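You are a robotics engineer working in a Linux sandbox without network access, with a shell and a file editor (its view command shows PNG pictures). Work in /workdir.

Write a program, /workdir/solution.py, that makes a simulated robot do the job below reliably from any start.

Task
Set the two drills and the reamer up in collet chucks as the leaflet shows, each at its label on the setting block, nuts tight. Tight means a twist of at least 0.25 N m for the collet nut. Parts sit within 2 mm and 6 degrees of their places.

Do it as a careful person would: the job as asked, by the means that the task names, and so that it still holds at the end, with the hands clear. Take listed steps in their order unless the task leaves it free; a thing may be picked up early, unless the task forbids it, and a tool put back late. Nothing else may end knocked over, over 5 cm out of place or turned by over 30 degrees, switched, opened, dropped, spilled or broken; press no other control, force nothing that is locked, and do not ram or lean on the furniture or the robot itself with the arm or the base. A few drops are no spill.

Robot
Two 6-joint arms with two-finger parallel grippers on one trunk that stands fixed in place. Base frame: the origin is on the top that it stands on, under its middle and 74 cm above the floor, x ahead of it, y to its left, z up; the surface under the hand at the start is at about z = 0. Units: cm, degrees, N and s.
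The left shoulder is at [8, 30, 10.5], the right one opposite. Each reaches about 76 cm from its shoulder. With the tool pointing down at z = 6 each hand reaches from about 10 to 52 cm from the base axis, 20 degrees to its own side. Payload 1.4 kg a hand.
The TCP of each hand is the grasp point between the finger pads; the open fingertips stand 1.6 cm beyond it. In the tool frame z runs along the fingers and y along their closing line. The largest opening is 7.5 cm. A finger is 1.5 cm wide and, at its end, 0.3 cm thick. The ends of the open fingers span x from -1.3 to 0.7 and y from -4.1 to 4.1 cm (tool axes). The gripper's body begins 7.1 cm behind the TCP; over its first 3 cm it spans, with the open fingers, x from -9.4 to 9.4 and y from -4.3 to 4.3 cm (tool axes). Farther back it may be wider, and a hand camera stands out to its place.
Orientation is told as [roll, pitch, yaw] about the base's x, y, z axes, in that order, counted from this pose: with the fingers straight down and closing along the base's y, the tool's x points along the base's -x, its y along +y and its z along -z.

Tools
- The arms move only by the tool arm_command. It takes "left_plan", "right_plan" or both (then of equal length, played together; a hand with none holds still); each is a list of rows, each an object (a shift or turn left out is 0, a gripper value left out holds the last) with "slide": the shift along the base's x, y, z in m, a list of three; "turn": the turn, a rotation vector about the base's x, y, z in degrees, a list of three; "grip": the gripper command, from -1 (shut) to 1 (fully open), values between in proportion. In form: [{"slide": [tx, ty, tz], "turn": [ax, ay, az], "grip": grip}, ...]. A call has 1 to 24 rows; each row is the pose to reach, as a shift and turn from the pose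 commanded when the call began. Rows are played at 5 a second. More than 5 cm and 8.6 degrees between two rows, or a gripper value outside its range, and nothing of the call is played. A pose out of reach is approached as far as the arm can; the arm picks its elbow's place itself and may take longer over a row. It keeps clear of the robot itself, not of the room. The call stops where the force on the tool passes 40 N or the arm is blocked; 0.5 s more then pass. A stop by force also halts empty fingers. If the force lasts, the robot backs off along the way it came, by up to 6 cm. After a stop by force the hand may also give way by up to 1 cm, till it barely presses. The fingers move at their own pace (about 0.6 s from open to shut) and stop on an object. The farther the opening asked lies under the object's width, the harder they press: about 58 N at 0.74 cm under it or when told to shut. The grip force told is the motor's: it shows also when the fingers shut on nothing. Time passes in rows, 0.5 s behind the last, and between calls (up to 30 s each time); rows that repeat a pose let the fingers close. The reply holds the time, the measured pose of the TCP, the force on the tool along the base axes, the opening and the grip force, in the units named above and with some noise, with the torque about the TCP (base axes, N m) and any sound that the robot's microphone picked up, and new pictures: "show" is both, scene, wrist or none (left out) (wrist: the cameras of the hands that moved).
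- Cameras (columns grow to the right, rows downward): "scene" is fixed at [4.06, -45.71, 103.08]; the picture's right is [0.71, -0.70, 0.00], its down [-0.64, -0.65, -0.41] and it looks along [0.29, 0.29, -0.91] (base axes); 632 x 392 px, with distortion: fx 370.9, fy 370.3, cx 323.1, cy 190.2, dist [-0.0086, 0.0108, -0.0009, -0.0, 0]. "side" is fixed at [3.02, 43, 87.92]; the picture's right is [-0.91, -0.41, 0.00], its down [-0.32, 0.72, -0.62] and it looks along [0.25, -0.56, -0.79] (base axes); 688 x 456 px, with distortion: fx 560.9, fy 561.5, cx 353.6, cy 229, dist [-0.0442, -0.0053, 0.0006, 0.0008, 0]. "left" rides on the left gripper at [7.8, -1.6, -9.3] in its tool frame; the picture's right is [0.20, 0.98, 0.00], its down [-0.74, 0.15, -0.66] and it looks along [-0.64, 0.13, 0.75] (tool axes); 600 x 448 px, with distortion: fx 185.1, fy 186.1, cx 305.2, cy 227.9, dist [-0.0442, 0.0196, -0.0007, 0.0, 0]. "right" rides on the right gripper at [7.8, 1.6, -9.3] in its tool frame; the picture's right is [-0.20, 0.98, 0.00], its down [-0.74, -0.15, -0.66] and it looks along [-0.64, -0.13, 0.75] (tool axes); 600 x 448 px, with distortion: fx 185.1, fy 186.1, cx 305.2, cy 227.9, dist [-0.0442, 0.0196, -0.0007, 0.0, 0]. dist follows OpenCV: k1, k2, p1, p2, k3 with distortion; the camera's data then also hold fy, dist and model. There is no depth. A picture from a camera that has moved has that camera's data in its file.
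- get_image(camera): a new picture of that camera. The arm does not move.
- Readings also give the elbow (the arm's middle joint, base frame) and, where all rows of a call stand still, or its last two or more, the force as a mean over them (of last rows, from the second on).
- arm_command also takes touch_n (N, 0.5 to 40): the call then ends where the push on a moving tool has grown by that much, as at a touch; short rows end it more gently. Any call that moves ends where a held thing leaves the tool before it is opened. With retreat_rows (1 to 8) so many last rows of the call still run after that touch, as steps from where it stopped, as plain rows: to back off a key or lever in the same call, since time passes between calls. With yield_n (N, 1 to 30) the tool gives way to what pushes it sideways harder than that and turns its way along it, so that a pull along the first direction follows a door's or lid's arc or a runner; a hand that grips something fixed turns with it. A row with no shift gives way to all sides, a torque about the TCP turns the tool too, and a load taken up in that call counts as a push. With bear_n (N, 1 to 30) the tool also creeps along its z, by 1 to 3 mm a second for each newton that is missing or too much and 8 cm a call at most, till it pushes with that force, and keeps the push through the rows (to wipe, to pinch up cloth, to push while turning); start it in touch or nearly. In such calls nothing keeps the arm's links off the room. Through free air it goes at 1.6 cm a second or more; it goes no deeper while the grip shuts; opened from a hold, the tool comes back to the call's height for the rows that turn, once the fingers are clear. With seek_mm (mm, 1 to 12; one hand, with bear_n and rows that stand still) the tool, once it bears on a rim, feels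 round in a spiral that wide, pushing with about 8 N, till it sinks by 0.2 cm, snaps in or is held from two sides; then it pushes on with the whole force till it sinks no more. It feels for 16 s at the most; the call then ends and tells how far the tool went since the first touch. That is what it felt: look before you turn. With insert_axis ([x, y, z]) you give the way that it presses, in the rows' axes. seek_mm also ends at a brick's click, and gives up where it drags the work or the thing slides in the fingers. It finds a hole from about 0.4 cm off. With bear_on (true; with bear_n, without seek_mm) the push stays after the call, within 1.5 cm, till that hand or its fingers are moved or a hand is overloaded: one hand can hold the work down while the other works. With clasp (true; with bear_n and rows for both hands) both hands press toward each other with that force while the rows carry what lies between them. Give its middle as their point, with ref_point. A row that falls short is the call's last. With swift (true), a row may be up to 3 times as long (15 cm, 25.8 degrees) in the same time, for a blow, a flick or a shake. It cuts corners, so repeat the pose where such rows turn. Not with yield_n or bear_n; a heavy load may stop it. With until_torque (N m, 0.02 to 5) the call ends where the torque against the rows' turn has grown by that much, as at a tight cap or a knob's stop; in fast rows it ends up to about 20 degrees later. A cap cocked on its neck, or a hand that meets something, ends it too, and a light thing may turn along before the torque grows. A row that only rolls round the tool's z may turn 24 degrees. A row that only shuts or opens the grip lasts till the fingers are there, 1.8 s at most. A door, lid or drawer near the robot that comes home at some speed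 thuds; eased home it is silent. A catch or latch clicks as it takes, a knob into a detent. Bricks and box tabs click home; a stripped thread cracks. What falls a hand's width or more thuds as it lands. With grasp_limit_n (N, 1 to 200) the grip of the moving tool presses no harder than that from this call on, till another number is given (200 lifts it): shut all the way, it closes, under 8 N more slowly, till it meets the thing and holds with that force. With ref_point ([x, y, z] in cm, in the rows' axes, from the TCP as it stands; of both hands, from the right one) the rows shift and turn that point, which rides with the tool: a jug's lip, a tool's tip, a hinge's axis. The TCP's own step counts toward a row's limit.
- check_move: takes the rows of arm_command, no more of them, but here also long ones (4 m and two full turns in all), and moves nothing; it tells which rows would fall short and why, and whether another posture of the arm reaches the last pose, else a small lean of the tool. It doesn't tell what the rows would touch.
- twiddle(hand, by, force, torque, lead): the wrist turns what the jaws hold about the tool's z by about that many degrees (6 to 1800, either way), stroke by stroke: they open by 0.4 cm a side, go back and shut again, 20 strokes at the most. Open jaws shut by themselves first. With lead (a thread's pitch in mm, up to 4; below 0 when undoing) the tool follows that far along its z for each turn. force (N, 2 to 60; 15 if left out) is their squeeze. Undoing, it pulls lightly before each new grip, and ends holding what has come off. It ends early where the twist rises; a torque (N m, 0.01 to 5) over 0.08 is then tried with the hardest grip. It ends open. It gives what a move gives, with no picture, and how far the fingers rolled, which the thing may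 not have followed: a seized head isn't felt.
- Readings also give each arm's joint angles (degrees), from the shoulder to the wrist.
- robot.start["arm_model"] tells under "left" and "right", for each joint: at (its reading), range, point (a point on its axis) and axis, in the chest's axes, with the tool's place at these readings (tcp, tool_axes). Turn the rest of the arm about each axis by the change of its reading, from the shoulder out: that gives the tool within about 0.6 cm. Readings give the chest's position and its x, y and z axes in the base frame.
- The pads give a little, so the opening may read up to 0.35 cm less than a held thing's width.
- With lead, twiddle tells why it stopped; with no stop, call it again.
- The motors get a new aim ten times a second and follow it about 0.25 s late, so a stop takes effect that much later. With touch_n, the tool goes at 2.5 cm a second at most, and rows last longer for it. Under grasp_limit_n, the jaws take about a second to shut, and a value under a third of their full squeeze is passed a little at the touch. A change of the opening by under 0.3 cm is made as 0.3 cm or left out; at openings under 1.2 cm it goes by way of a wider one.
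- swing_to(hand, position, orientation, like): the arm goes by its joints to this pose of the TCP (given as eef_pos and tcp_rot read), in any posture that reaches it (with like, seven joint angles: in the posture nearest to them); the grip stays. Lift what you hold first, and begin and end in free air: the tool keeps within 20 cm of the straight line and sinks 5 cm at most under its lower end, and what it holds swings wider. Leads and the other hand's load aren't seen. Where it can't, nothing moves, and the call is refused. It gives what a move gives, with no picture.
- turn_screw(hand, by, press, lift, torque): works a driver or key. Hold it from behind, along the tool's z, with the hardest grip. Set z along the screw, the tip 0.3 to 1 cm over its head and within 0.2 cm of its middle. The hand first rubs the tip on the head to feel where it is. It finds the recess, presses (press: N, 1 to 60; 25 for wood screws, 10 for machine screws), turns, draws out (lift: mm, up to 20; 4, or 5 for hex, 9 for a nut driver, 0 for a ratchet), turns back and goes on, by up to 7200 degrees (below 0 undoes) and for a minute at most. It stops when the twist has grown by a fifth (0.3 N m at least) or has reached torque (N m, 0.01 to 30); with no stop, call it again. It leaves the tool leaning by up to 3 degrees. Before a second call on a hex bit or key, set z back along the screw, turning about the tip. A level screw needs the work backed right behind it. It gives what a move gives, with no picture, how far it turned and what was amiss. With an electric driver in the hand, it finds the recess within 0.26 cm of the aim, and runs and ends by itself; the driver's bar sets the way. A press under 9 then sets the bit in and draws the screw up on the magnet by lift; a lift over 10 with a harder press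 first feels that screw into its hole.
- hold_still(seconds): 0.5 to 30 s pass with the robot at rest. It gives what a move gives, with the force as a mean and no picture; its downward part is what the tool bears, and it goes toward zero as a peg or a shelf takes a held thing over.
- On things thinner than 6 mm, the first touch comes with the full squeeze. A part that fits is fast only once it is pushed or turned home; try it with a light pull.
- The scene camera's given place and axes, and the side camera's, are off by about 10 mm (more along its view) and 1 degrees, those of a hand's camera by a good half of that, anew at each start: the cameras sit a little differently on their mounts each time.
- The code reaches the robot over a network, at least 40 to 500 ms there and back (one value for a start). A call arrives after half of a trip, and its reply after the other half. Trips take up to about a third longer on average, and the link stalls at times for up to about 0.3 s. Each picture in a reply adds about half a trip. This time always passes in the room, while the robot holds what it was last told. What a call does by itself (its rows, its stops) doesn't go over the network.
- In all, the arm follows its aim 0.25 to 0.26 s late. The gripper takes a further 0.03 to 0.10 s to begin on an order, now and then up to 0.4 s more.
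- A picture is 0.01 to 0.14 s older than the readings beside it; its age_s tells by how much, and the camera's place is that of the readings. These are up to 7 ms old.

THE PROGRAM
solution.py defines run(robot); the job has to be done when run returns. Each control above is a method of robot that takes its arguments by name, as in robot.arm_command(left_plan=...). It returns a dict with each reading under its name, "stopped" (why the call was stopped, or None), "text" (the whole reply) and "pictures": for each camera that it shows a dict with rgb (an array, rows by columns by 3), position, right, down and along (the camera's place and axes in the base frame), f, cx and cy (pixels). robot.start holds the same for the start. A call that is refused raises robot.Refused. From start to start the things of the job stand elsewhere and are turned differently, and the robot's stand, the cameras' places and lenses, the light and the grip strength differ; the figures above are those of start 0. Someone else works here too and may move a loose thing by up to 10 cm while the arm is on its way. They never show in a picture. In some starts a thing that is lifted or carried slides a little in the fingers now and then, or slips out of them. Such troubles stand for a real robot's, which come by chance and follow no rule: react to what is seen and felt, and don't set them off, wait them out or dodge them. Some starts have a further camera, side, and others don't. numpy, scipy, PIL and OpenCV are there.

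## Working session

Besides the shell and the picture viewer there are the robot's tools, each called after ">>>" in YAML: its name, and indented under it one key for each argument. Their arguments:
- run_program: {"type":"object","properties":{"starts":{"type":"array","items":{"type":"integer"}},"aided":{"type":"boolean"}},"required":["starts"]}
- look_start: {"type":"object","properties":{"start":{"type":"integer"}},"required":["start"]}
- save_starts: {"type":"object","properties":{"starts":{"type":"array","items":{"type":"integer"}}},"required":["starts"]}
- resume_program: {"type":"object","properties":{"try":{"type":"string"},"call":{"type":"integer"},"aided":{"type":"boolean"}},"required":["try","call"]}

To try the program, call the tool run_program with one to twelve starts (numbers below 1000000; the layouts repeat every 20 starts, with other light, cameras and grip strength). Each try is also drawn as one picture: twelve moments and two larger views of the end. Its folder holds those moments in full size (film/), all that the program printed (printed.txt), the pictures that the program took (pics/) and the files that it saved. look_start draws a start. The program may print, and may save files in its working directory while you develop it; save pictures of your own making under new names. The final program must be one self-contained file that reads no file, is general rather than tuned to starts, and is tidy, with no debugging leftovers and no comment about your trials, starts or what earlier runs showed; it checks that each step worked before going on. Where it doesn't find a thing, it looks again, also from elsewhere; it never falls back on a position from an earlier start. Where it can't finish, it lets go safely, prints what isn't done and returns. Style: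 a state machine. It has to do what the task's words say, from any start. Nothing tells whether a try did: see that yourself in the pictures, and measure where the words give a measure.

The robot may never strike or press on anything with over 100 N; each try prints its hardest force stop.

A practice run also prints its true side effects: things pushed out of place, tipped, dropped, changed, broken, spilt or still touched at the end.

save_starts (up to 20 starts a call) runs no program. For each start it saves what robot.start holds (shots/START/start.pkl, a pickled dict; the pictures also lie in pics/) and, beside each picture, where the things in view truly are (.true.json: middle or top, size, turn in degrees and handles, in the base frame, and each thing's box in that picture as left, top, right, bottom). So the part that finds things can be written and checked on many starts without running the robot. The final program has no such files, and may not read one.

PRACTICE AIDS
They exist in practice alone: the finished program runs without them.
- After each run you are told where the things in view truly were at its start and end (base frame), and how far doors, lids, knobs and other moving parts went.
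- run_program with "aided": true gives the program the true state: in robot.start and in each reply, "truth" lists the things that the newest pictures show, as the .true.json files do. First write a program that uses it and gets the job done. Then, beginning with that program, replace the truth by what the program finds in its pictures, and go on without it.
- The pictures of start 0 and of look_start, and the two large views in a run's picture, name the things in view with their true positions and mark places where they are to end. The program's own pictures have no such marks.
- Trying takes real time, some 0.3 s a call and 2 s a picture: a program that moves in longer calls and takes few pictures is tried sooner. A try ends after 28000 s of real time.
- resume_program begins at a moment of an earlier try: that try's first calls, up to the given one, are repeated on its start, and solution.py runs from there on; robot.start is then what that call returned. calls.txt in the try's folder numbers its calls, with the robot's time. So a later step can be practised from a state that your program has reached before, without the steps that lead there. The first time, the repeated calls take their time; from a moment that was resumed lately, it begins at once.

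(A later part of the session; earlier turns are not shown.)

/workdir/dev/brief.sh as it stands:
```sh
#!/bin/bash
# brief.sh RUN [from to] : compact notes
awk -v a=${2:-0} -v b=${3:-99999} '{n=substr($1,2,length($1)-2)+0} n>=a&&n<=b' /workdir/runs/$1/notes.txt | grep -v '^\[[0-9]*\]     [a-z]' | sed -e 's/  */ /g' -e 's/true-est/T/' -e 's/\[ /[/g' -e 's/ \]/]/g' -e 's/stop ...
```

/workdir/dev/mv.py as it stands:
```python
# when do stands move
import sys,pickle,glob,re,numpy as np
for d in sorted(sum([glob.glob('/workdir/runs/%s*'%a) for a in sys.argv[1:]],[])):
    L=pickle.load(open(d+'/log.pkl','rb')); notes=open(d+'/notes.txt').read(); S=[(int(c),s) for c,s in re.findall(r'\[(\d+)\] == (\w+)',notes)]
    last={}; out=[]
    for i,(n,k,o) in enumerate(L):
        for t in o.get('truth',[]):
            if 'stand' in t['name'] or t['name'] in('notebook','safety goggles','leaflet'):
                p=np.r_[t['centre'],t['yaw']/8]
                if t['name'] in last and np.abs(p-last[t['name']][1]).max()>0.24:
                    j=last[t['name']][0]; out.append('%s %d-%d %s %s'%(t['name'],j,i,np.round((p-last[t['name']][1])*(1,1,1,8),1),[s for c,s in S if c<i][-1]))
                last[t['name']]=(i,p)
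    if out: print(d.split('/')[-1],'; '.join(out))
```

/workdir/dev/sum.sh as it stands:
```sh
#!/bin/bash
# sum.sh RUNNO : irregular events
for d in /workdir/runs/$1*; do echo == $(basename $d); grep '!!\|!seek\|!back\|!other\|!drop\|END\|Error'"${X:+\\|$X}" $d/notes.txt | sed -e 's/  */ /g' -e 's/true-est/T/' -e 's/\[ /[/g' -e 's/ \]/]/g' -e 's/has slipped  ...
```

```bash
cd /workdir && dev/sum.sh 027; python3 dev/mv.py 027; W=150 dev/brief.sh 027_start175 60 240 | grep -v "resemblance\|== \(APPROACH\|GRASP\|INSERT\|RELEASE\|SEARCH\|INSPECT\)\|peer" | awk '{n=substr($1,2,length($1)-2)+0} n<85||n>112' | head -120
```

```text
== 027_start175
[81] !! approach: the medium collet is not where it was
[117] !! push: the medium collet had to be pushed to where it can be taken
[133] !! push: the medium collet had to be pushed to where it can be taken
[151] !! push: the medium collet had to be pushed to where it can be taken
[168] !! push: the medium collet had to be pushed to where it can be taken
[184] !! push: the medium collet had to be pushed to where it can be taken
[200] !! push: the medium collet had to be pushed to where it can be taken
[216] !! push: the medium collet had to be pushed to where it can be taken
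[232] !! push: the medium collet had to be pushed to where it can be taken
[232] END t=841 cpu=263 rss=388
== 027_start180
[158] !! grasp: the reamer is not between the fingers
[302] !! carry: the nut SLIP
[428] END t=1315 cpu=190 rss=466
== 027_start183
[20] !other seat None True
[284] !! grasp: the hand does not get to the nut
[328] END t=895 cpu=63 rss=381
== 027_start185
[78] !! insert: the right arm cannot reach along its way
[78] !other seat None True
[100] !back chuck [26.37 -14.17 10.57] yaw -61.6 tilt 2.0 T [-0.37 0.37 -0.07] yaw -119.0 tilt 1
[371] END t=1040 cpu=110 rss=379
== 027_start193
[32] !! grasp: the chuck SLIP
[60] !back chuck [30.6 -17.67 10.37] yaw 96.7 tilt 2.2 T [0.4 -0.23 0.13] yaw -82.0 tilt 2
[69] !back chuck [30.61 -17.64 10.37] yaw 97.1 tilt 2.2 T [0.39 -0.26 0.23] yaw -82.0 tilt 2
[76] !seek 4 False
[80] !back chuck [30.51 -17.71 6.17] yaw 89.1 tilt 4.0 T [0.39 -0.29 -0.17] yaw -87.0 tilt 2
[370] END t=999 cpu=94 rss=381
== 027_start195
[331] END t=979 cpu=76 rss=382
[63] watch [-19.95 -4.03 10.42]
[65] track l chuck [30.71 -8.68 10.55] yaw 90.2 tilt 1.3 T [0.09 -0.62 -0.05] yaw 89.0 tilt 1 sup 0.52 len 357 off 1.3
[65] track r chuck [30.64 -8.62 10.58] yaw 92.4 tilt 0.9 T [0.16 -0.68 -0.08] yaw 89.0 tilt 1 sup 0.70 len 187 off 3.8
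[67] track l chuck [31. -8.7 10.02] yaw 87.5 tilt 0.9 T [0.1 -0.7 -0.02] yaw 88.0 tilt 1 sup 0.56 len 363 off 2.1
[67] track r chuck [30.91 -8.7 10.02] yaw 84.7 tilt 1.2 T [0.19 -0.7 -0.02] yaw 88.0 tilt 1 sup 0.65 len 186 off 1.8
[73] track l chuck [30.89 -8.84 9.82] yaw 91.1 tilt 0.2 T [0.11 -0.76 -0.02] yaw 92.0 tilt 1 NOFIT
[73] track l chuck [30.89 -8.84 9.82] yaw 91.5 tilt 0.2 T [0.11 -0.76 -0.02] yaw 92.0 tilt 1 sup 0.49 len 364 off 1.2
[73] track r chuck [30.9 -8.83 9.82] yaw 91.5 tilt 0.2 T [0.1 -0.77 -0.02] yaw 92.0 tilt 1 sup 0.57 len 183 off 0.4
[73] load [0.06 4.52 0.19] F [-1.09 1.27 -5.27] w 3.12
[74] play p [30.78 -8.53 11.83] w 3.12 F [-0.7 -0.1 -4.2] T [0.04 0.02 0.]
[75] load [0.14 3.25 0.22] 0.75 F [-0.7 -0.1 -4.2] w 3.12
[76] grip p [31.07 -9.18 12.44] w 5.33 F [-0.47 0.48 -0.92] T [0.05 -0.02 0.03]
[77] track l chuck [30.87 -8.91 5.32] yaw -87.6 tilt 0.2 T [0.13 -0.59 -0.02] yaw 90.0 tilt 0 sup 0.54 len 410 off 2.1
[80] track r chuck [30.87 -8.86 5.35] yaw -87.5 tilt 0.1 T [0.13 -0.64 -0.05] yaw 90.0 tilt 0 sup 0.49 len 227 off 1.8
[80] == CHOOSE t=267
[80] plan right medium collet [20.45 -34.25 1.75] yaw 0.0 tilt 0.0 T [-0.25 -0.25 0.05] yaw 126.0 tilt 0 -> 2 pitch 8 tilt 8
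[81] track r medium collet [20.45 -34.25 1.75] yaw 0.0 tilt 0.0 T [-7.45 3.15 0.05] yaw 127.0 tilt 0 NOFIT
[81] !! approach: the medium collet is not where it was
[81] == RECOVER t=272
[84] grip p [20.11 -33.45 9.43] w 6.08 F [0.07 -0.19 -0.22] T [0.03 0.05 -0.01]
[113] grip p [30.78 -9.08 11.94] w 4.54 F [0.89 0.75 0.71] T [-0.04 0.03 0.05]
[114] track r large collet [30.95 -8.85 9.18] yaw -88.7 tilt 0.2 T [0.05 -0.75 0.02] yaw -19.0 tilt 0 sup 0.61 len 236 off 0.6
[114] == CHOOSE t=358
[114] == PUSH t=358
[115] track r medium collet [12.92 -30.53 1.75] yaw 0.0 tilt 0.1 T [-0.22 -0.47 0.05] yaw 127.0 tilt 0 sup 0.47 len 322 off 0.8
[116] play p [13.91 -28.09 2.58] w 0.0 F [0.2 -0.28 0.05] T [0.04 0.01 -0.01]
[117] stopped: row 4 (right hand): the force on the tool changed by as much as was asked; the 
[117] play p [14.09 -28.87 2.33] w 0.0 F [-1.4 1.3 0.5] T [0.01 -0.04 0.]
[117] !! push: the medium collet had to be pushed to where it can be taken
[117] == RECOVER t=381
[120] grip p [14. -28.88 2.46] w 1.2 F [-1.55 1.75 1.21] T [-0.01 -0.01 -0.02]
[124] hints [array([27.2, -69.8, 1.])]
[127] examine [12.95 -30.5 1.85] 2 0.32 medium collet [12.95 -30.8 1.75] tilt 0
[127] accept medium collet [12.89 -30.68 1.75] yaw 0.0 tilt 0.0 T [-0.19 -0.22 0.05] yaw 126.0 tilt 0 0.0
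[127] == CHOOSE t=405
[127] == PUSH t=405
[131] track r medium collet [12.95 -30.42 1.76] yaw 0.0 tilt 0.1 T [-0.25 -0.48 0.04] yaw 126.0 tilt 0 sup 0.47 len 329 off 1.4
[132] play p [13.72 -28.04 2.51] w 0.0 F [0.94 -0.09 0.03] T [0. 0.02 0.]
[133] stopped: row 5 (right hand): the force on the tool changed by as much as was asked; the 
[133] play p [13.92 -29. 2.45] w 0.0 F [-2.2 2.2 1.9] T [0.01 0. 0.]
[133] !! push: the medium collet had to be pushed to where it can be taken
[133] == RECOVER t=445
[136] grip p [13.88 -29.01 2.47] w 1.2 F [-0.95 2.2 1.13] T [-0.01 0. 0.]
[140] hints [array([26.6, -69.8, 1.])]
[143] examine [12.8 -30.95 1.85] 2 0.19 medium collet [13.1 -31.25 1.75] tilt 0
[145] examine [13.1 -31.25 1.75] 4 0.23 medium collet [13.1 -31.25 1.75] tilt 0
[145] accept medium collet [12.98 -30.97 1.76] yaw 0.0 tilt 0.0 T [-0.28 -0.23 0.04] yaw 121.0 tilt 0 0.0
[145] == CHOOSE t=479
[145] == PUSH t=479
[149] track r medium collet [13.03 -30.78 1.76] yaw 0.0 tilt 0.1 T [-0.33 -0.42 0.04] yaw 121.0 tilt 0 sup 0.49 len 328 off 1.3
[150] play p [14.07 -28.28 2.65] w 0.0 F [0.33 -0.11 0.44] T [0. 0. 0.04]
[151] stopped: row 4 (right hand): the force on the tool changed by as much as was asked; the 
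[151] play p [14.26 -29.05 2.49] w 0.0 F [-0.3 1.3 0.3] T [0.02 -0.05 0.02]
[151] !! push: the medium collet had to be pushed to where it can be taken
[151] == RECOVER t=520
[154] grip p [14.16 -29.02 2.59] w 1.2 F [-0.24 2.36 0.06] T [-0.04 -0.01 -0.03]
[158] hints [array([27.2, -69.8, 1.])]
[161] examine [12.95 -30.95 1.85] 2 0.29 medium collet [12.95 -30.95 1.75] tilt 0
[161] accept medium collet [12.96 -30.91 1.76] yaw 0.0 tilt 0.0 T [-0.26 -0.19 0.04] yaw 118.0 tilt 0 0.0
[161] == CHOOSE t=545
[161] == PUSH t=545
[165] track r medium collet [13.05 -30.69 1.76] yaw 0.0 tilt 0.0 T [-0.35 -0.41 0.04] yaw 118.0 tilt 0 sup 0.45 len 337 off 1.2
[166] play p [13.39 -28.42 2.55] w 0.0 F [1.01 0.36 -0.06] T [0.01 0.01 -0.01]
[167] play p [13.68 -28.12 2.47] w 0.0 F [-0.65 -0.28 -0.12] T [0. -0.03 0.02]
[168] stopped: row 5 (right hand): the force on the tool changed by as much as was asked; the 
[168] play p [14.02 -29.06 2.45] w 0.0 F [-0.2 2.8 1.6] T [0.03 0.02 -0.01]
[168] !! push: the medium collet had to be pushed to where it can be taken
[168] == RECOVER t=588
[171] grip p [13.94 -29.08 2.56] w 1.2 F [-1.46 3.11 2.32] T [-0.03 -0.01 0.]
[175] hints [array([27.2, -69.8, 1.]), array([19.4, -69.2, 1.])]
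[178] examine [12.95 -30.8 1.85] 2 0.23 medium collet [12.95 -31.1 1.75] tilt 0
[178] accept medium collet [13. -31. 1.75] yaw 0.0 tilt 0.0 T [-0.3 -0.2 0.05] yaw 118.0 tilt 0 0.0
[178] == CHOOSE t=613
[178] == PUSH t=613
[182] track r medium collet [13.01 -30.83 1.76] yaw -0.0 tilt 0.1 T [-0.31 -0.37 0.04] yaw 118.0 tilt 0 sup 0.49 len 334 off 1.2
[183] play p [14.05 -28.4 2.61] w 0.0 F [1.17 -0.07 -0.17] T [0. 0.02 -0.01]
[184] stopped: row 4 (right hand): the force on the tool changed by as much as was asked; the 
[184] play p [14.29 -28.96 2.35] w 0.0 F [-0.4 -0.1 0.4] T [-0.01 -0.04 0.06]
[184] !! push: the medium collet had to be pushed to where it can be taken
[184] == RECOVER t=651
[187] grip p [14.21 -28.9 2.47] w 1.2 F [-1.48 3.07 0.46] T [0.01 -0.02 -0.01]
[191] hints [array([27.2, -69.8, 1.])]
[194] examine [12.95 -30.95 1.85] 2 0.25 medium collet [12.95 -31.25 1.75] tilt 0
[194] accept medium collet [12.99 -31.11 1.75] yaw 0.0 tilt 0.0 T [-0.29 0.01 0.05] yaw 115.0 tilt 0 0.0
[194] == CHOOSE t=675
[194] == PUSH t=675
[198] track r medium collet [13.03 -30.79 1.76] yaw 0.0 tilt 0.0 T [-0.33 -0.31 0.04] yaw 115.0 tilt 0 sup 0.45 len 333 off 1.3
[199] play p [13.85 -28.35 2.52] w 0.0 F [0.39 -0.38 0.28] T [-0.01 0.02 0.01]
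[200] stopped: row 4 (right hand): the force on the tool changed by as much as was asked; the 
[200] play p [14.18 -28.99 2.34] w 0.0 F [0.4 1.5 0.3] T [0. -0.01 -0.01]
[200] !! push: the medium collet had to be pushed to where it can be taken
[200] == RECOVER t=712
[203] grip p [14.12 -28.97 2.36] w 1.2 F [-1.11 4.37 0.99] T [-0.02 -0.03 0.02]
[207] hints [array([27.2, -69.8, 1.])]
[210] examine [12.95 -30.95 1.85] 2 0.24 medium collet [12.95 -30.95 1.75] tilt 0
[210] accept medium collet [13.02 -30.93 1.76] yaw -0.0 tilt 0.0 T [-0.32 -0.17 0.04] yaw 113.0 tilt 0 0.0
[210] == CHOOSE t=736
[210] == PUSH t=736
[214] track r medium collet [13.06 -30.73 1.76] yaw 0.0 tilt 0.0 T [-0.36 -0.37 0.04] yaw 113.0 tilt 0 sup 0.47 len 336 off 1.1
[215] play p [13.75 -28.33 2.65] w 0.0 F [0.14 -0.16 0.16] T [-0.04 0.03 0.03]
[216] stopped: row 5 (right hand): the force on the tool changed by as much as was asked; the 
[216] play p [13.92 -29.23 2.68] w 0.0 F [-1.8 0.5 2.] T [0.01 0.02 0.]
[216] !! push: the medium collet had to be pushed to where it can be taken
[216] == RECOVER t=777
[219] grip p [13.91 -29.24 2.69] w 1.2 F [-1.09 1.89 2.43] T [-0.01 0.01 -0.01]
[223] hints [array([27.2, -69.8, 1.]), array([19.4, -69.2, 1.])]
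[226] examine [13.1 -31.25 1.85] 2 0.29 medium collet [13.1 -31.55 1.75] tilt 0
[226] accept medium collet [13. -31.41 1.75] yaw -0.0 tilt 0.0 T [-0.3 -0.09 0.05] yaw 110.0 tilt 0 0.0
[226] == CHOOSE t=802
[226] == PUSH t=802
[230] track r medium collet [13.06 -31.19 1.75] yaw -0.0 tilt 0.0 T [-0.36 -0.31 0.05] yaw 110.0 tilt 0 sup 0.43 len 334 off 1.0
[231] play p [13.89 -28.76 2.68] w 0.0 F [0.59 0.02 0.07] T [0.03 0.01 0.03]
[232] stopped: row 4 (right hand): the force on the tool changed by as much as was asked; the 
[232] play p [14.03 -29.15 2.55] w 0.0 F [-2.3 2. 1.7] T [0. 0.02 -0.05]
[232] !! push: the medium collet had to be pushed to where it can be taken
[232] END t=841 cpu=263 rss=388
```

```bash
cd /workdir && wc -l src/* && ls dev
```

```text
   239 src/10_geometry.py
   356 src/20_shapes.py
   212 src/30_vision.py
   160 src/40_belief.py
   204 src/45_search.py
   216 src/50_cell.py
   145 src/60_paths.py
   211 src/70_chart.py
   247 src/75_scout.py
   342 src/80_plans.py
   472 src/90_job.py
  2804 total
a1.py
a2.py
a3.py
a4.py
b1.py
ba.py
bf.py
brief.sh
build.sh
c1.py
c2.py
d1.py
d2.py
d3.py
d4.py
d5.py
d6.py
drops.py
e1.py
e10.py
e11.py
e12.py
e2.py
e3.py
e4.py
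e5.py
e6.py
e7.py
e8.py
e9.py
f1.py
f2.py
f3.py
f4.py
g1.pkl
g1.py
harness.py
held.py
job.py
kin.py
lean.py
lean2.py
lib.py
loads.py
m1.py
mos.py
mv.py
nf.py
nv.py
own.py
p0.py
p1.py
p2.py
p3.py
p4.py
p5.py
p5.sh
rec.py
replay.py
rp.py
s1.py
s2.py
s3.py
s4.py
s5.py
s6.py
s7.py
s8.py
s9.py
slides.py
sp.py
strip.py
strips.pkl
sub.py
sum.sh
t1.py
t2.pkl
t2.py
t3.pkl
t3.py
t4.py
t5.py
t6.pkl
t6.py
t7.py
tr.py
v1.py
v2.py
v3.py
v4.py
v5.py
v6.py
vis0.py
worlds.pkl
x.py
```

```bash
cd /workdir && cat src/90_job.py
```

```text
# ---------------------------------------------------------------- the job, as a state machine

class State(Enum):
    (SURVEY, SEARCH, INSPECT, CHOOSE, APPROACH, GRASP, CARRY, INSERT, RELEASE, TIGHTEN,
     RECOVER, FINISH, PUSH) = range(13)


LOOKOUTS = {'right': (-55, -5, 40), 'left': (10, -30, -65)}
THREAD_PITCH, TIGHT_TORQUE, FULL_TURN, MOST_TURN = 0.15, 0.5, 1460, 2400
MOST_LOOKS, MOST_SETBACKS = 18, 20
GRIPPING, SLIDING, SLIPPING = (0.2, 0.08, 1), (0.12, 0.5, 2), (0.5, 1.0, 8)


class Job:
    """Each state is a method that does one step, checks it, and names the next state."""

    def __init__(self, robot):
        self.robot, self.cell = robot, Cell(robot)
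        self.chart = Chart(self.cell)
        self.planner, self.scout = Planner(self.chart), Scout(self.chart)
        self.move = self.lead = self.watcher = None
        self.setbacks = self.setbacks_in_hand = 0
        self.state = State.SURVEY

    def run(self):
        while self.state:
            self.step()

    def step(self):
        try:
            self.state = getattr(self, self.state.name.lower())()
        except (Setback, self.robot.Refused, np.linalg.LinAlgError) as trouble:
            print(f'{self.state.name.lower()}: {trouble}')
            self.setbacks += 1
            self.state = State.RECOVER

    def make_way(self, arm):
        self.watcher = None
        park(arm.other)

    def miss(self, part):
        """Give up the belief about where a part is, and have it searched for near its last place."""
        self.scout = Scout(self.chart, part.centre)
        self.chart.forget(part)

    def lose(self, part, why):
        self.miss(part)
        raise Setback(f'the {part.name} {why}')

    # ------------------------------------------------------------ looking for things

    def survey(self):
        cell = self.cell
        for arm in cell.arms:
            self.scout.add(cell.picture(arm.name))
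        for arm in (cell.right, cell.left):
            for heading in LOOKOUTS[arm.name]:
                opening = 7.5 if heading == LOOKOUTS[arm.name][0] else 0
                travel(arm, facing_out(arm.side, heading, 24, 21, 12), opening, show='wrist')
                self.scout.add(cell.picture(arm.name))
            park(arm)
        self.scout.compare(cell.picture('scene'))
        return State.SEARCH

    def peer_at(self, point, distance, views):
        """Add a picture of a point to some others, taken from elsewhere."""
        vantage = self.planner.vantage(point, distance, [view.eye for view in views])
        if vantage:
            arm, tool = vantage
            self.planner.shunned.append(tool)
            self.make_way(arm)
            travel(arm, tool, 7.5, show='wrist')
            views.append(self.cell.picture(arm.name))
            self.scout.add(views[-1])

    def search(self):
        scout, chart = self.scout, self.chart
        scout.find_fixtures()
        self.lead = scout.find_parts() if chart.block else None
        if self.lead is not None and len(scout.refuted) < MOST_LOOKS:
            return State.INSPECT
        if not chart.missing or scout.looks >= MOST_LOOKS:
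            scout.conclude()
            return State.CHOOSE if chart.block else State.FINISH
        self.peer_at(scout.next_spot(), 16, [])
        return State.SEARCH

    def inspect(self):
        scout, place, views, margin = self.scout, self.lead, [], -1
        for _ in range(2):
            for _ in range(2):
                self.peer_at(place, 9, views)
            if views:
                margin, part, guess = scout.examine(place, views)
            if not -0.3 < margin < 0.2:
                break
            place = guess @ part.shape.centre
        if margin > -scout.lenience:
            scout.accept(part, guess, views)
        else:
            scout.refuted.append((self.lead, margin))
        return State.SEARCH

    # ------------------------------------------------------------ moving a part

    def choose(self):
        chart = self.chart
        self.move, self.watcher, self.setbacks_in_hand = None, None, 0
        if chart.slack_nuts:
            return State.TIGHTEN
        level = min(len(chart.stack(station)) for station in range(3))
        if level == len(STEPS):
            return State.FINISH
        kinds = [kind for kind in dict.fromkeys(STEPS[level]) if chart.seats(kind)]
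        for kind in sorted(kinds, key=lambda kind: chart.seats(kind)[0].place[1]):
            self.move = self.planner.transfer(kind)
            if self.move:
                return State.APPROACH
        cramped = [part for part in chart.loose if part.kind in kinds]
        self.move = next(filter(None, (self.planner.push(part) for part in cramped if not part.carrier)), None)
        if self.move:
            return State.PUSH
        self.scout = Scout(chart)
        self.setbacks += 3
        if cramped:
            self.lose(cramped[0], 'cannot be taken as it seems to lie')
        raise Setback(f'no {kinds[0].name} has been found')

    def see_part(self):
        move = self.move
        if not self.chart.recognise(self.chart.look(move.arm), move.part, min(0.04 * self.setbacks, 0.16)):
            self.lose(move.part, 'is not where it was')

    def approach(self):
        move = self.move
        self.make_way(move.arm)
        travel(move.arm, backed(move.taking(), STAND_OFF), move.hold.opening + 0.3, show='wrist')
        self.see_part()
        self.setbacks += 0.5 * move.outdated
        return State.CHOOSE if move.outdated and self.setbacks < MOST_SETBACKS else State.GRASP

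    def close_in(self):
        arm, goal = self.move.arm, self.move.taking()
        for _ in range(3):
            arm.glide(goal, 0.6, touch_n=10)
            if arm.pose.gap(goal)[0] < 0.25:
                break
        if arm.pose.gap(goal)[0] > 0.45:
            raise Setback(f'the hand does not get to the {self.move.part.name}')

    def push(self):
        move, planned = self.move, self.move.taking()
        self.make_way(move.arm)
        travel(move.arm, backed(planned, STAND_OFF), 0, show='wrist')
        self.see_part()
        if planned.gap(move.taking())[0] > 1:
            raise Setback(f'the {move.part.name} lies otherwise than it seemed')
        self.close_in()
        move.arm.glide(move.taking().shifted(move.shift), 0.5, touch_n=8)
        self.lose(move.part, 'had to be pushed to where it can be taken')

    def grasp(self):
        move = self.move
        arm, part, hold = move.arm, move.part, move.hold
        arm.glide(backed(move.taking(), 2.5), opening=hold.opening, show='wrist')
        self.see_part()
        if angle(move.planned.axis, part.pose.axis) > 15:
            raise Setback(f'the {part.name} lies otherwise than it seemed')
        self.close_in()
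        lift = self.planner.lift_for(part.kind, part.pose)
        arm.grip(0)
        if not hold.fits(arm.width):
            self.lose(part, 'is not between the fingers')
        held = arm.pose.inverse @ part.pose
        part.put(held.shifted(-Y * (held @ (Z * hold.height))[1]), np.zeros(6), arm.linkage)
        arm.held, part.hold = part, hold
        self.cell.kalman.loosen(part.slot, self.slide(*GRIPPING))
        retreat(arm, Z, lift, 8, show='wrist')
        self.see_load(self.see_seat())
        return State.CARRY

    def slide(self, level, down, tilt):
        """How the part may have moved between the pads: by so many cm level and down, and so many degrees."""
        part = self.move.part
        R = part.placement.R
        spread = doubt(part.shape, R, 0, (0.6, tilt + 4 * self.move.droops, 0.6), 3, Z * part.hold.height)
        spread[:3, :3] = R.T @ np.diag((1, 0.2, 1)) @ self.move.arm.pose.R.T * (level, level, down)
        return spread

    def see_seat(self):
        """Pictures from the hand at work and from the one that looks on."""
        views = [self.chart.look(arm) for arm in (self.move.arm, self.watcher) if arm]
        for view, below in itertools.product(views, self.chart.stack(self.move.seat.station)):
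            if norm(below.centre - view.eye) < 32:
                self.cell.measure(view, below, 0.45)
        return views

    def follow(self, views, least):
        """Whether all the pictures show the part where it is believed to be in the fingers."""
        return all([self.cell.measure(view, self.move.part, least) for view in views])

    def see_load(self, views):
        """Measure how the part has moved in the fingers; of a thin tool only a view from the side tells that."""
        part, droops = self.move.part, self.move.droops
        thin = part.shape in TOOLS
        pivots = [Pose().turned(about(part.placement.R[1], degrees), Z * part.hold.height)
                  for degrees in (range(-30, 31, 10) if droops else (0,))]
        trials = ((SLIDING, 0.5), (SLIPPING, 0.45), (SLIDING, 0.3))[self.setbacks_in_hand > 0:]

        def seen(view):
            spins = part.spins if view is views[0] else [Pose()]
            steps = [pivot @ spin for pivot in pivots for spin in spins]
            return any(self.cell.track(view, part, self.slide(*way), least, steps) for way, least in trials)

        self.follow(views[:thin], 0.4)
        if views[thin:] and not any([seen(view) for view in views[thin:]]):
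            raise Setback(f'the {part.name} cannot be made out between the fingers')

    def watch(self):
        """Have the idle hand look on from the side."""
        move = self.move
        tool = move.seat.carrier and not self.watcher and self.planner.outpost(move)
        if tool:
            with suppress(Setback):
                travel(move.arm.other, tool, 7.5)
                self.watcher = move.arm.other
                self.cell.kalman.loosen(move.part.slot, self.slide(*SLIDING))

    def carry(self):
        giving_up = self.setbacks_in_hand > 1 + (self.move.seat.carrier is not None)
        move = self.planner.destination(self.move, giving_up)
        if not move:
            raise Setback(f'the {self.move.part.name} cannot be set down as it is held')
        self.move = move
        self.make_way(move.arm)
        travel(move.arm, move.placing(move.seat.entry + 1.5), show='wrist')
        if move.part.shape in TOOLS or move.planned.axis[2] < 0.9:
            self.watch()
        self.see_load(self.see_seat())
        shifted = move.arm.pose.gap(move.placing(move.seat.entry + 1.5))[1] > 10
        self.setbacks_in_hand += 0.5 * shifted
        return State.CARRY if shifted and not giving_up else State.INSERT

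    def lowest(self):
        """How far above its seat the part has to be let go, for the fingers to stay clear."""
        move = self.move
        room = Room(move.arm)
        return next((lift for lift in np.arange(0, move.seat.entry, 0.1)
                     if room.hand_gap(move.placing(lift), move.arm.width + 0.2) > 0.25), move.seat.entry - 1)

    def line_up(self):
        """Hover just above the seat until the pictures show the part in line with it."""
        move = self.move
        for lift in (0.8, 0.4, 0.3, 0.3, 0.3):
            move.arm.glide(move.placing(move.seat.entry + lift), 0.6, show='wrist')
            views = self.see_seat()
            if not self.follow(views, 0.5):
                self.see_load(views)
            if lift < 0.5 and move.seat.misfit(move.part)[0] < 0.1:
                break
        if move.above > move.seat.entry + 2:
            raise Setback(f'the {move.part.name} cannot be brought to its seat')

    def depth(self):
        """By a new look: how far the part has gone into its seat; nothing if it is beside it."""
        move = self.move
        self.follow(self.see_seat(), 0.45)
        aside, above, _ = move.seat.misfit(move.part)
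        return move.seat.entry - above if aside < 0.65 else 0.0

    def deep_enough(self, depth):
        """Whether the part may be let go; all but a nut slide home from part of the way."""
        return depth > (self.move.seat.entry - self.lowest() - 0.35 if self.move.part.shape is NUT else 1.6)

    def lower(self):
        """Lower the part, with a halt where it should have entered; whether it is down."""
        move = self.move
        entry, lowest = move.seat.entry, self.lowest()
        lifts = [*np.arange(entry + 0.1, entry - 0.8, -0.2), *np.arange(entry - 1.1, lowest, -0.45)]
        lifts = [lift for lift in lifts if lift > lowest] + [lowest if lowest else -0.3]
        depth = entry - move.above
        for halt in (entry - 0.8, -1, -1, -1)[not self.watcher:]:
            goals = [move.placing(lift) for lift in lifts if halt < lift < move.above] or [move.arm.pose]
            move.arm.play(move.arm.postures(goals + goals[-1:]), touch_n=7, show='wrist')
            before, depth = depth, self.depth()
            if depth > entry - lowest - 0.35:
                return True
            if depth < max(before, 0) + 0.25:
                break
        return self.deep_enough(depth)

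    def seek(self, millimetres):
        """Feel round for the hole; whether the part went in."""
        move, arm = self.move, self.move.arm
        axis = arm.reading.R @ arm.pose.R.T @ -move.seat.pose().axis
        arm.play([arm.linkage.q] * 2, bear_n=6, seek_mm=millimetres, insert_axis=axis.tolist(), show='wrist')
        arm.aim = arm.reading
        return self.deep_enough(self.depth())

    def back_out(self):
        """Lift the part straight up until it is free, and see how the push has moved it in the fingers."""
        move = self.move
        lift = np.clip(move.seat.entry + 1 - move.above, 1, 9)
        retreat(move.arm, Z, lift, lift, show='wrist')
        self.watch()
        self.see_load(self.see_seat())

    def insert(self):
        move = self.move
        if not move.seat.carrier:
            move.arm.glide(move.placing(-0.4), 0.4, touch_n=6)
            return State.RELEASE
        for millimetres in (0, 0, 4, 0):
            self.line_up()
            if self.lower() or millimetres and self.seek(millimetres):
                return State.RELEASE
            self.back_out()
        raise Setback(f'the {move.part.name} does not go in')

    def see_seated(self):
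        """Whether the hand that has let the part go sees it near its seat, and then the one that looks on."""
        arm, part = self.move.arm, self.move.part
        leeway = doubt(part.shape, part.placement.R, (0.15, 0.15, 0.5), 3)
        spins = part.spins[:None if self.move.seat.station is None else 1]
        fits = [self.cell.track(self.chart.look(arm), part, leeway, 0.35, spins)]
        if self.watcher:
            with suppress(Setback):
                park(arm)
            fits.append(self.cell.track(self.chart.look(self.watcher), part, leeway, 0.35, spins))
        return all(fits) and (part.shape not in TOOLS or np.mean([fit.support for fit in fits]) > STANDING_TOOL)

    def release(self):
        move, chart = self.move, self.chart
        arm, part, seat = move.arm, move.part, move.seat
        arm.held = None
        if seat.carrier:
            chart.settle(part, seat)
            part.station = None
        else:
            chart.admit(part, seat.settled @ Pose(R=about(Z, move.spin)))
        arm.grip(move.hold.opening)
        withdraw(arm, 3.5, show='wrist')
        if not seat.carrier:
            self.see_part()
        elif not (self.see_seated() and chart.seated(part)):
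            self.lose(part, 'does not sit in its place')
        if part.station is None:
            self.setbacks += 1
            self.planner.shunned.append(arm.pose)
        else:
            self.setbacks, self.planner.shunned, chart.overviews = 0, [], chart.overviews[-1:]
        return State.CHOOSE if self.setbacks <= MOST_SETBACKS else State.FINISH

    # ------------------------------------------------------------ tightening

    def tighten(self):
        nut = self.chart.slack_nuts[0]
        chuck, plan = nut.carrier, self.planner.stroke(nut)
        if not plan:
            raise Setback('neither arm can turn the nut')
        arm, pitch, first, last = plan

        def tool(azimuth):
            return Pose(chuck.pose @ (Z * nut.placement.p[2])) @ NUT_HOLD.grasp(azimuth, pitch)

        def heading():
            return (first + last) / 2 + wrap(bearing(-arm.pose.R[:, 0]) - (first + last) / 2)

        def swing(end, step=7.8):
            count = int(abs(end - heading()) / step) + 1
            return arm.postures(map(tool, [*np.linspace(heading(), end, count + 1)[1:], end]))

        def turn(end, opening, step=7.8, **options):
            start = heading()
            reply = arm.play([arm.linkage.q] * 2 + swing(end, step), opening, 0.3, **options)
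            if abs(arm.width - NUT_HOLD.width) > 0.25:
                raise Setback('the fingers do not have the nut')
            nut.turned += start - heading()
            sunk = THREAD_PITCH * np.clip(nut.turned, 0, FULL_TURN) / 360
            nut.placement = Pose(Z * (NUT_KIND.seat - sunk), nut.placement.R)
            return reply['stopped']

        def screw_on():
            while not nut.tight and nut.turned < MOST_TURN:
                arm.play([arm.linkage.q] + swing(first), STROKE_OPENING, 0.3)
                squeeze, step = (0.35, 7.8) if nut.turned < FULL_TURN - 250 else (0.6, 4)
                stopped = turn(last, NUT_HOLD.width - squeeze, step, until_torque=0.3)
                while stopped and not nut.tight and heading() > last - 3:
                    turn(heading() - 3, 0)
                    nut.tight = arm.torque[2] > TIGHT_TORQUE

        def screw_off():
            nut.tight = False
            for _ in range(int((nut.turned + 90) / (first - last)) + 1):
                arm.play([arm.linkage.q] + swing(last), STROKE_OPENING, 0.3)
                turn(first, 0, until_torque=1.2)

        self.make_way(arm)
        middle = (first + last) / 2
        self.planner.shunned.append(backed(tool(middle), STROKE_STAND_OFF))
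        travel(arm, backed(tool(middle), STROKE_STAND_OFF), STROKE_OPENING + 0.6, show='wrist')
        self.cell.measure(self.chart.look(arm), chuck, 0.4)
        arm.glide(tool(middle), 1.0, opening=STROKE_OPENING)
        screw_on()
        if nut.turned < FULL_TURN / 2:
            screw_off()
            screw_on()
        arm.grip(STROKE_OPENING + 0.6)
        withdraw(arm, 3.5, show='wrist')
        if not nut.tight:
            nut.station, nut.turned = None, 0.0
            raise Setback('the nut does not take the thread')
        return State.CHOOSE

    # ------------------------------------------------------------ when something goes wrong

    def recover(self):
        move, cell = self.move, self.cell
        if self.setbacks > MOST_SETBACKS + 4:
            return State.FINISH
        if move and move.arm.held and move.hold.fits(move.arm.width):
            return self.recover_in_hand()
        self.move = None
        if move and move.arm.held:
            self.miss(move.part)
            move.arm.held = None
        elif move and move.part in self.chart.loose:
            self.planner.shunned.append(move.taking())
        if move and move.part in self.chart.missing:
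            cell.take(self.robot.hold_still(seconds=2))
            self.scout.add(cell.picture(move.arm.name))
        for arm in cell.arms:
            if arm.pose.p[2] < 14 or Room(arm, alone=True).gap(arm.linkage.q, arm.width) < 1:
                arm.grip(min(arm.width + 1.2, 7.5))
                withdraw(arm, 5)
        if self.setbacks > MOST_SETBACKS:
            return State.FINISH
        if not self.chart.missing:
            return State.CHOOSE
        for arm in cell.arms:
            park(arm)
        self.scout.compare(cell.picture('scene'))
        return State.SEARCH

    def recover_in_hand(self):
        """Lift the part clear, to try another way to a seat or to put it down."""
        move = self.move
        self.setbacks_in_hand += 1
        self.planner.shunned.append(move.placing(0))
        if self.setbacks_in_hand < 5 and Room(move.arm, alone=True).gap(move.arm.linkage.q, move.arm.width) < 0.5:
            lift = np.clip(move.seat.entry + 1 - move.above, 1, 9)
            retreat(move.arm, Z, lift, lift)
        return State.CARRY

    def finish(self):
        for station, colour in enumerate(('red', 'blue', 'yellow')):
            stack = self.chart.stack(station)
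            undone = [f'no {step[station].name} is set in' for step in STEPS[len(stack):]]
            if undone or not stack[-1].tight:
                print(f'Not done at the {colour} label:', ', '.join(undone) or 'the nut is not tight')
        for arm in self.cell.arms:
            with suppress(Setback, self.robot.Refused):
                if arm.held:
                    arm.held, height = None, (arm.held.pose @ arm.held.shape.corners)[:, 2].min()
                    arm.glide(arm.pose.shifted(-Z * height), 0.5, touch_n=6)
                    arm.grip(min(arm.width + 2, 7.5))
                    withdraw(arm, 5)
                park(arm)


def run(robot):
    Job(robot).run()
```

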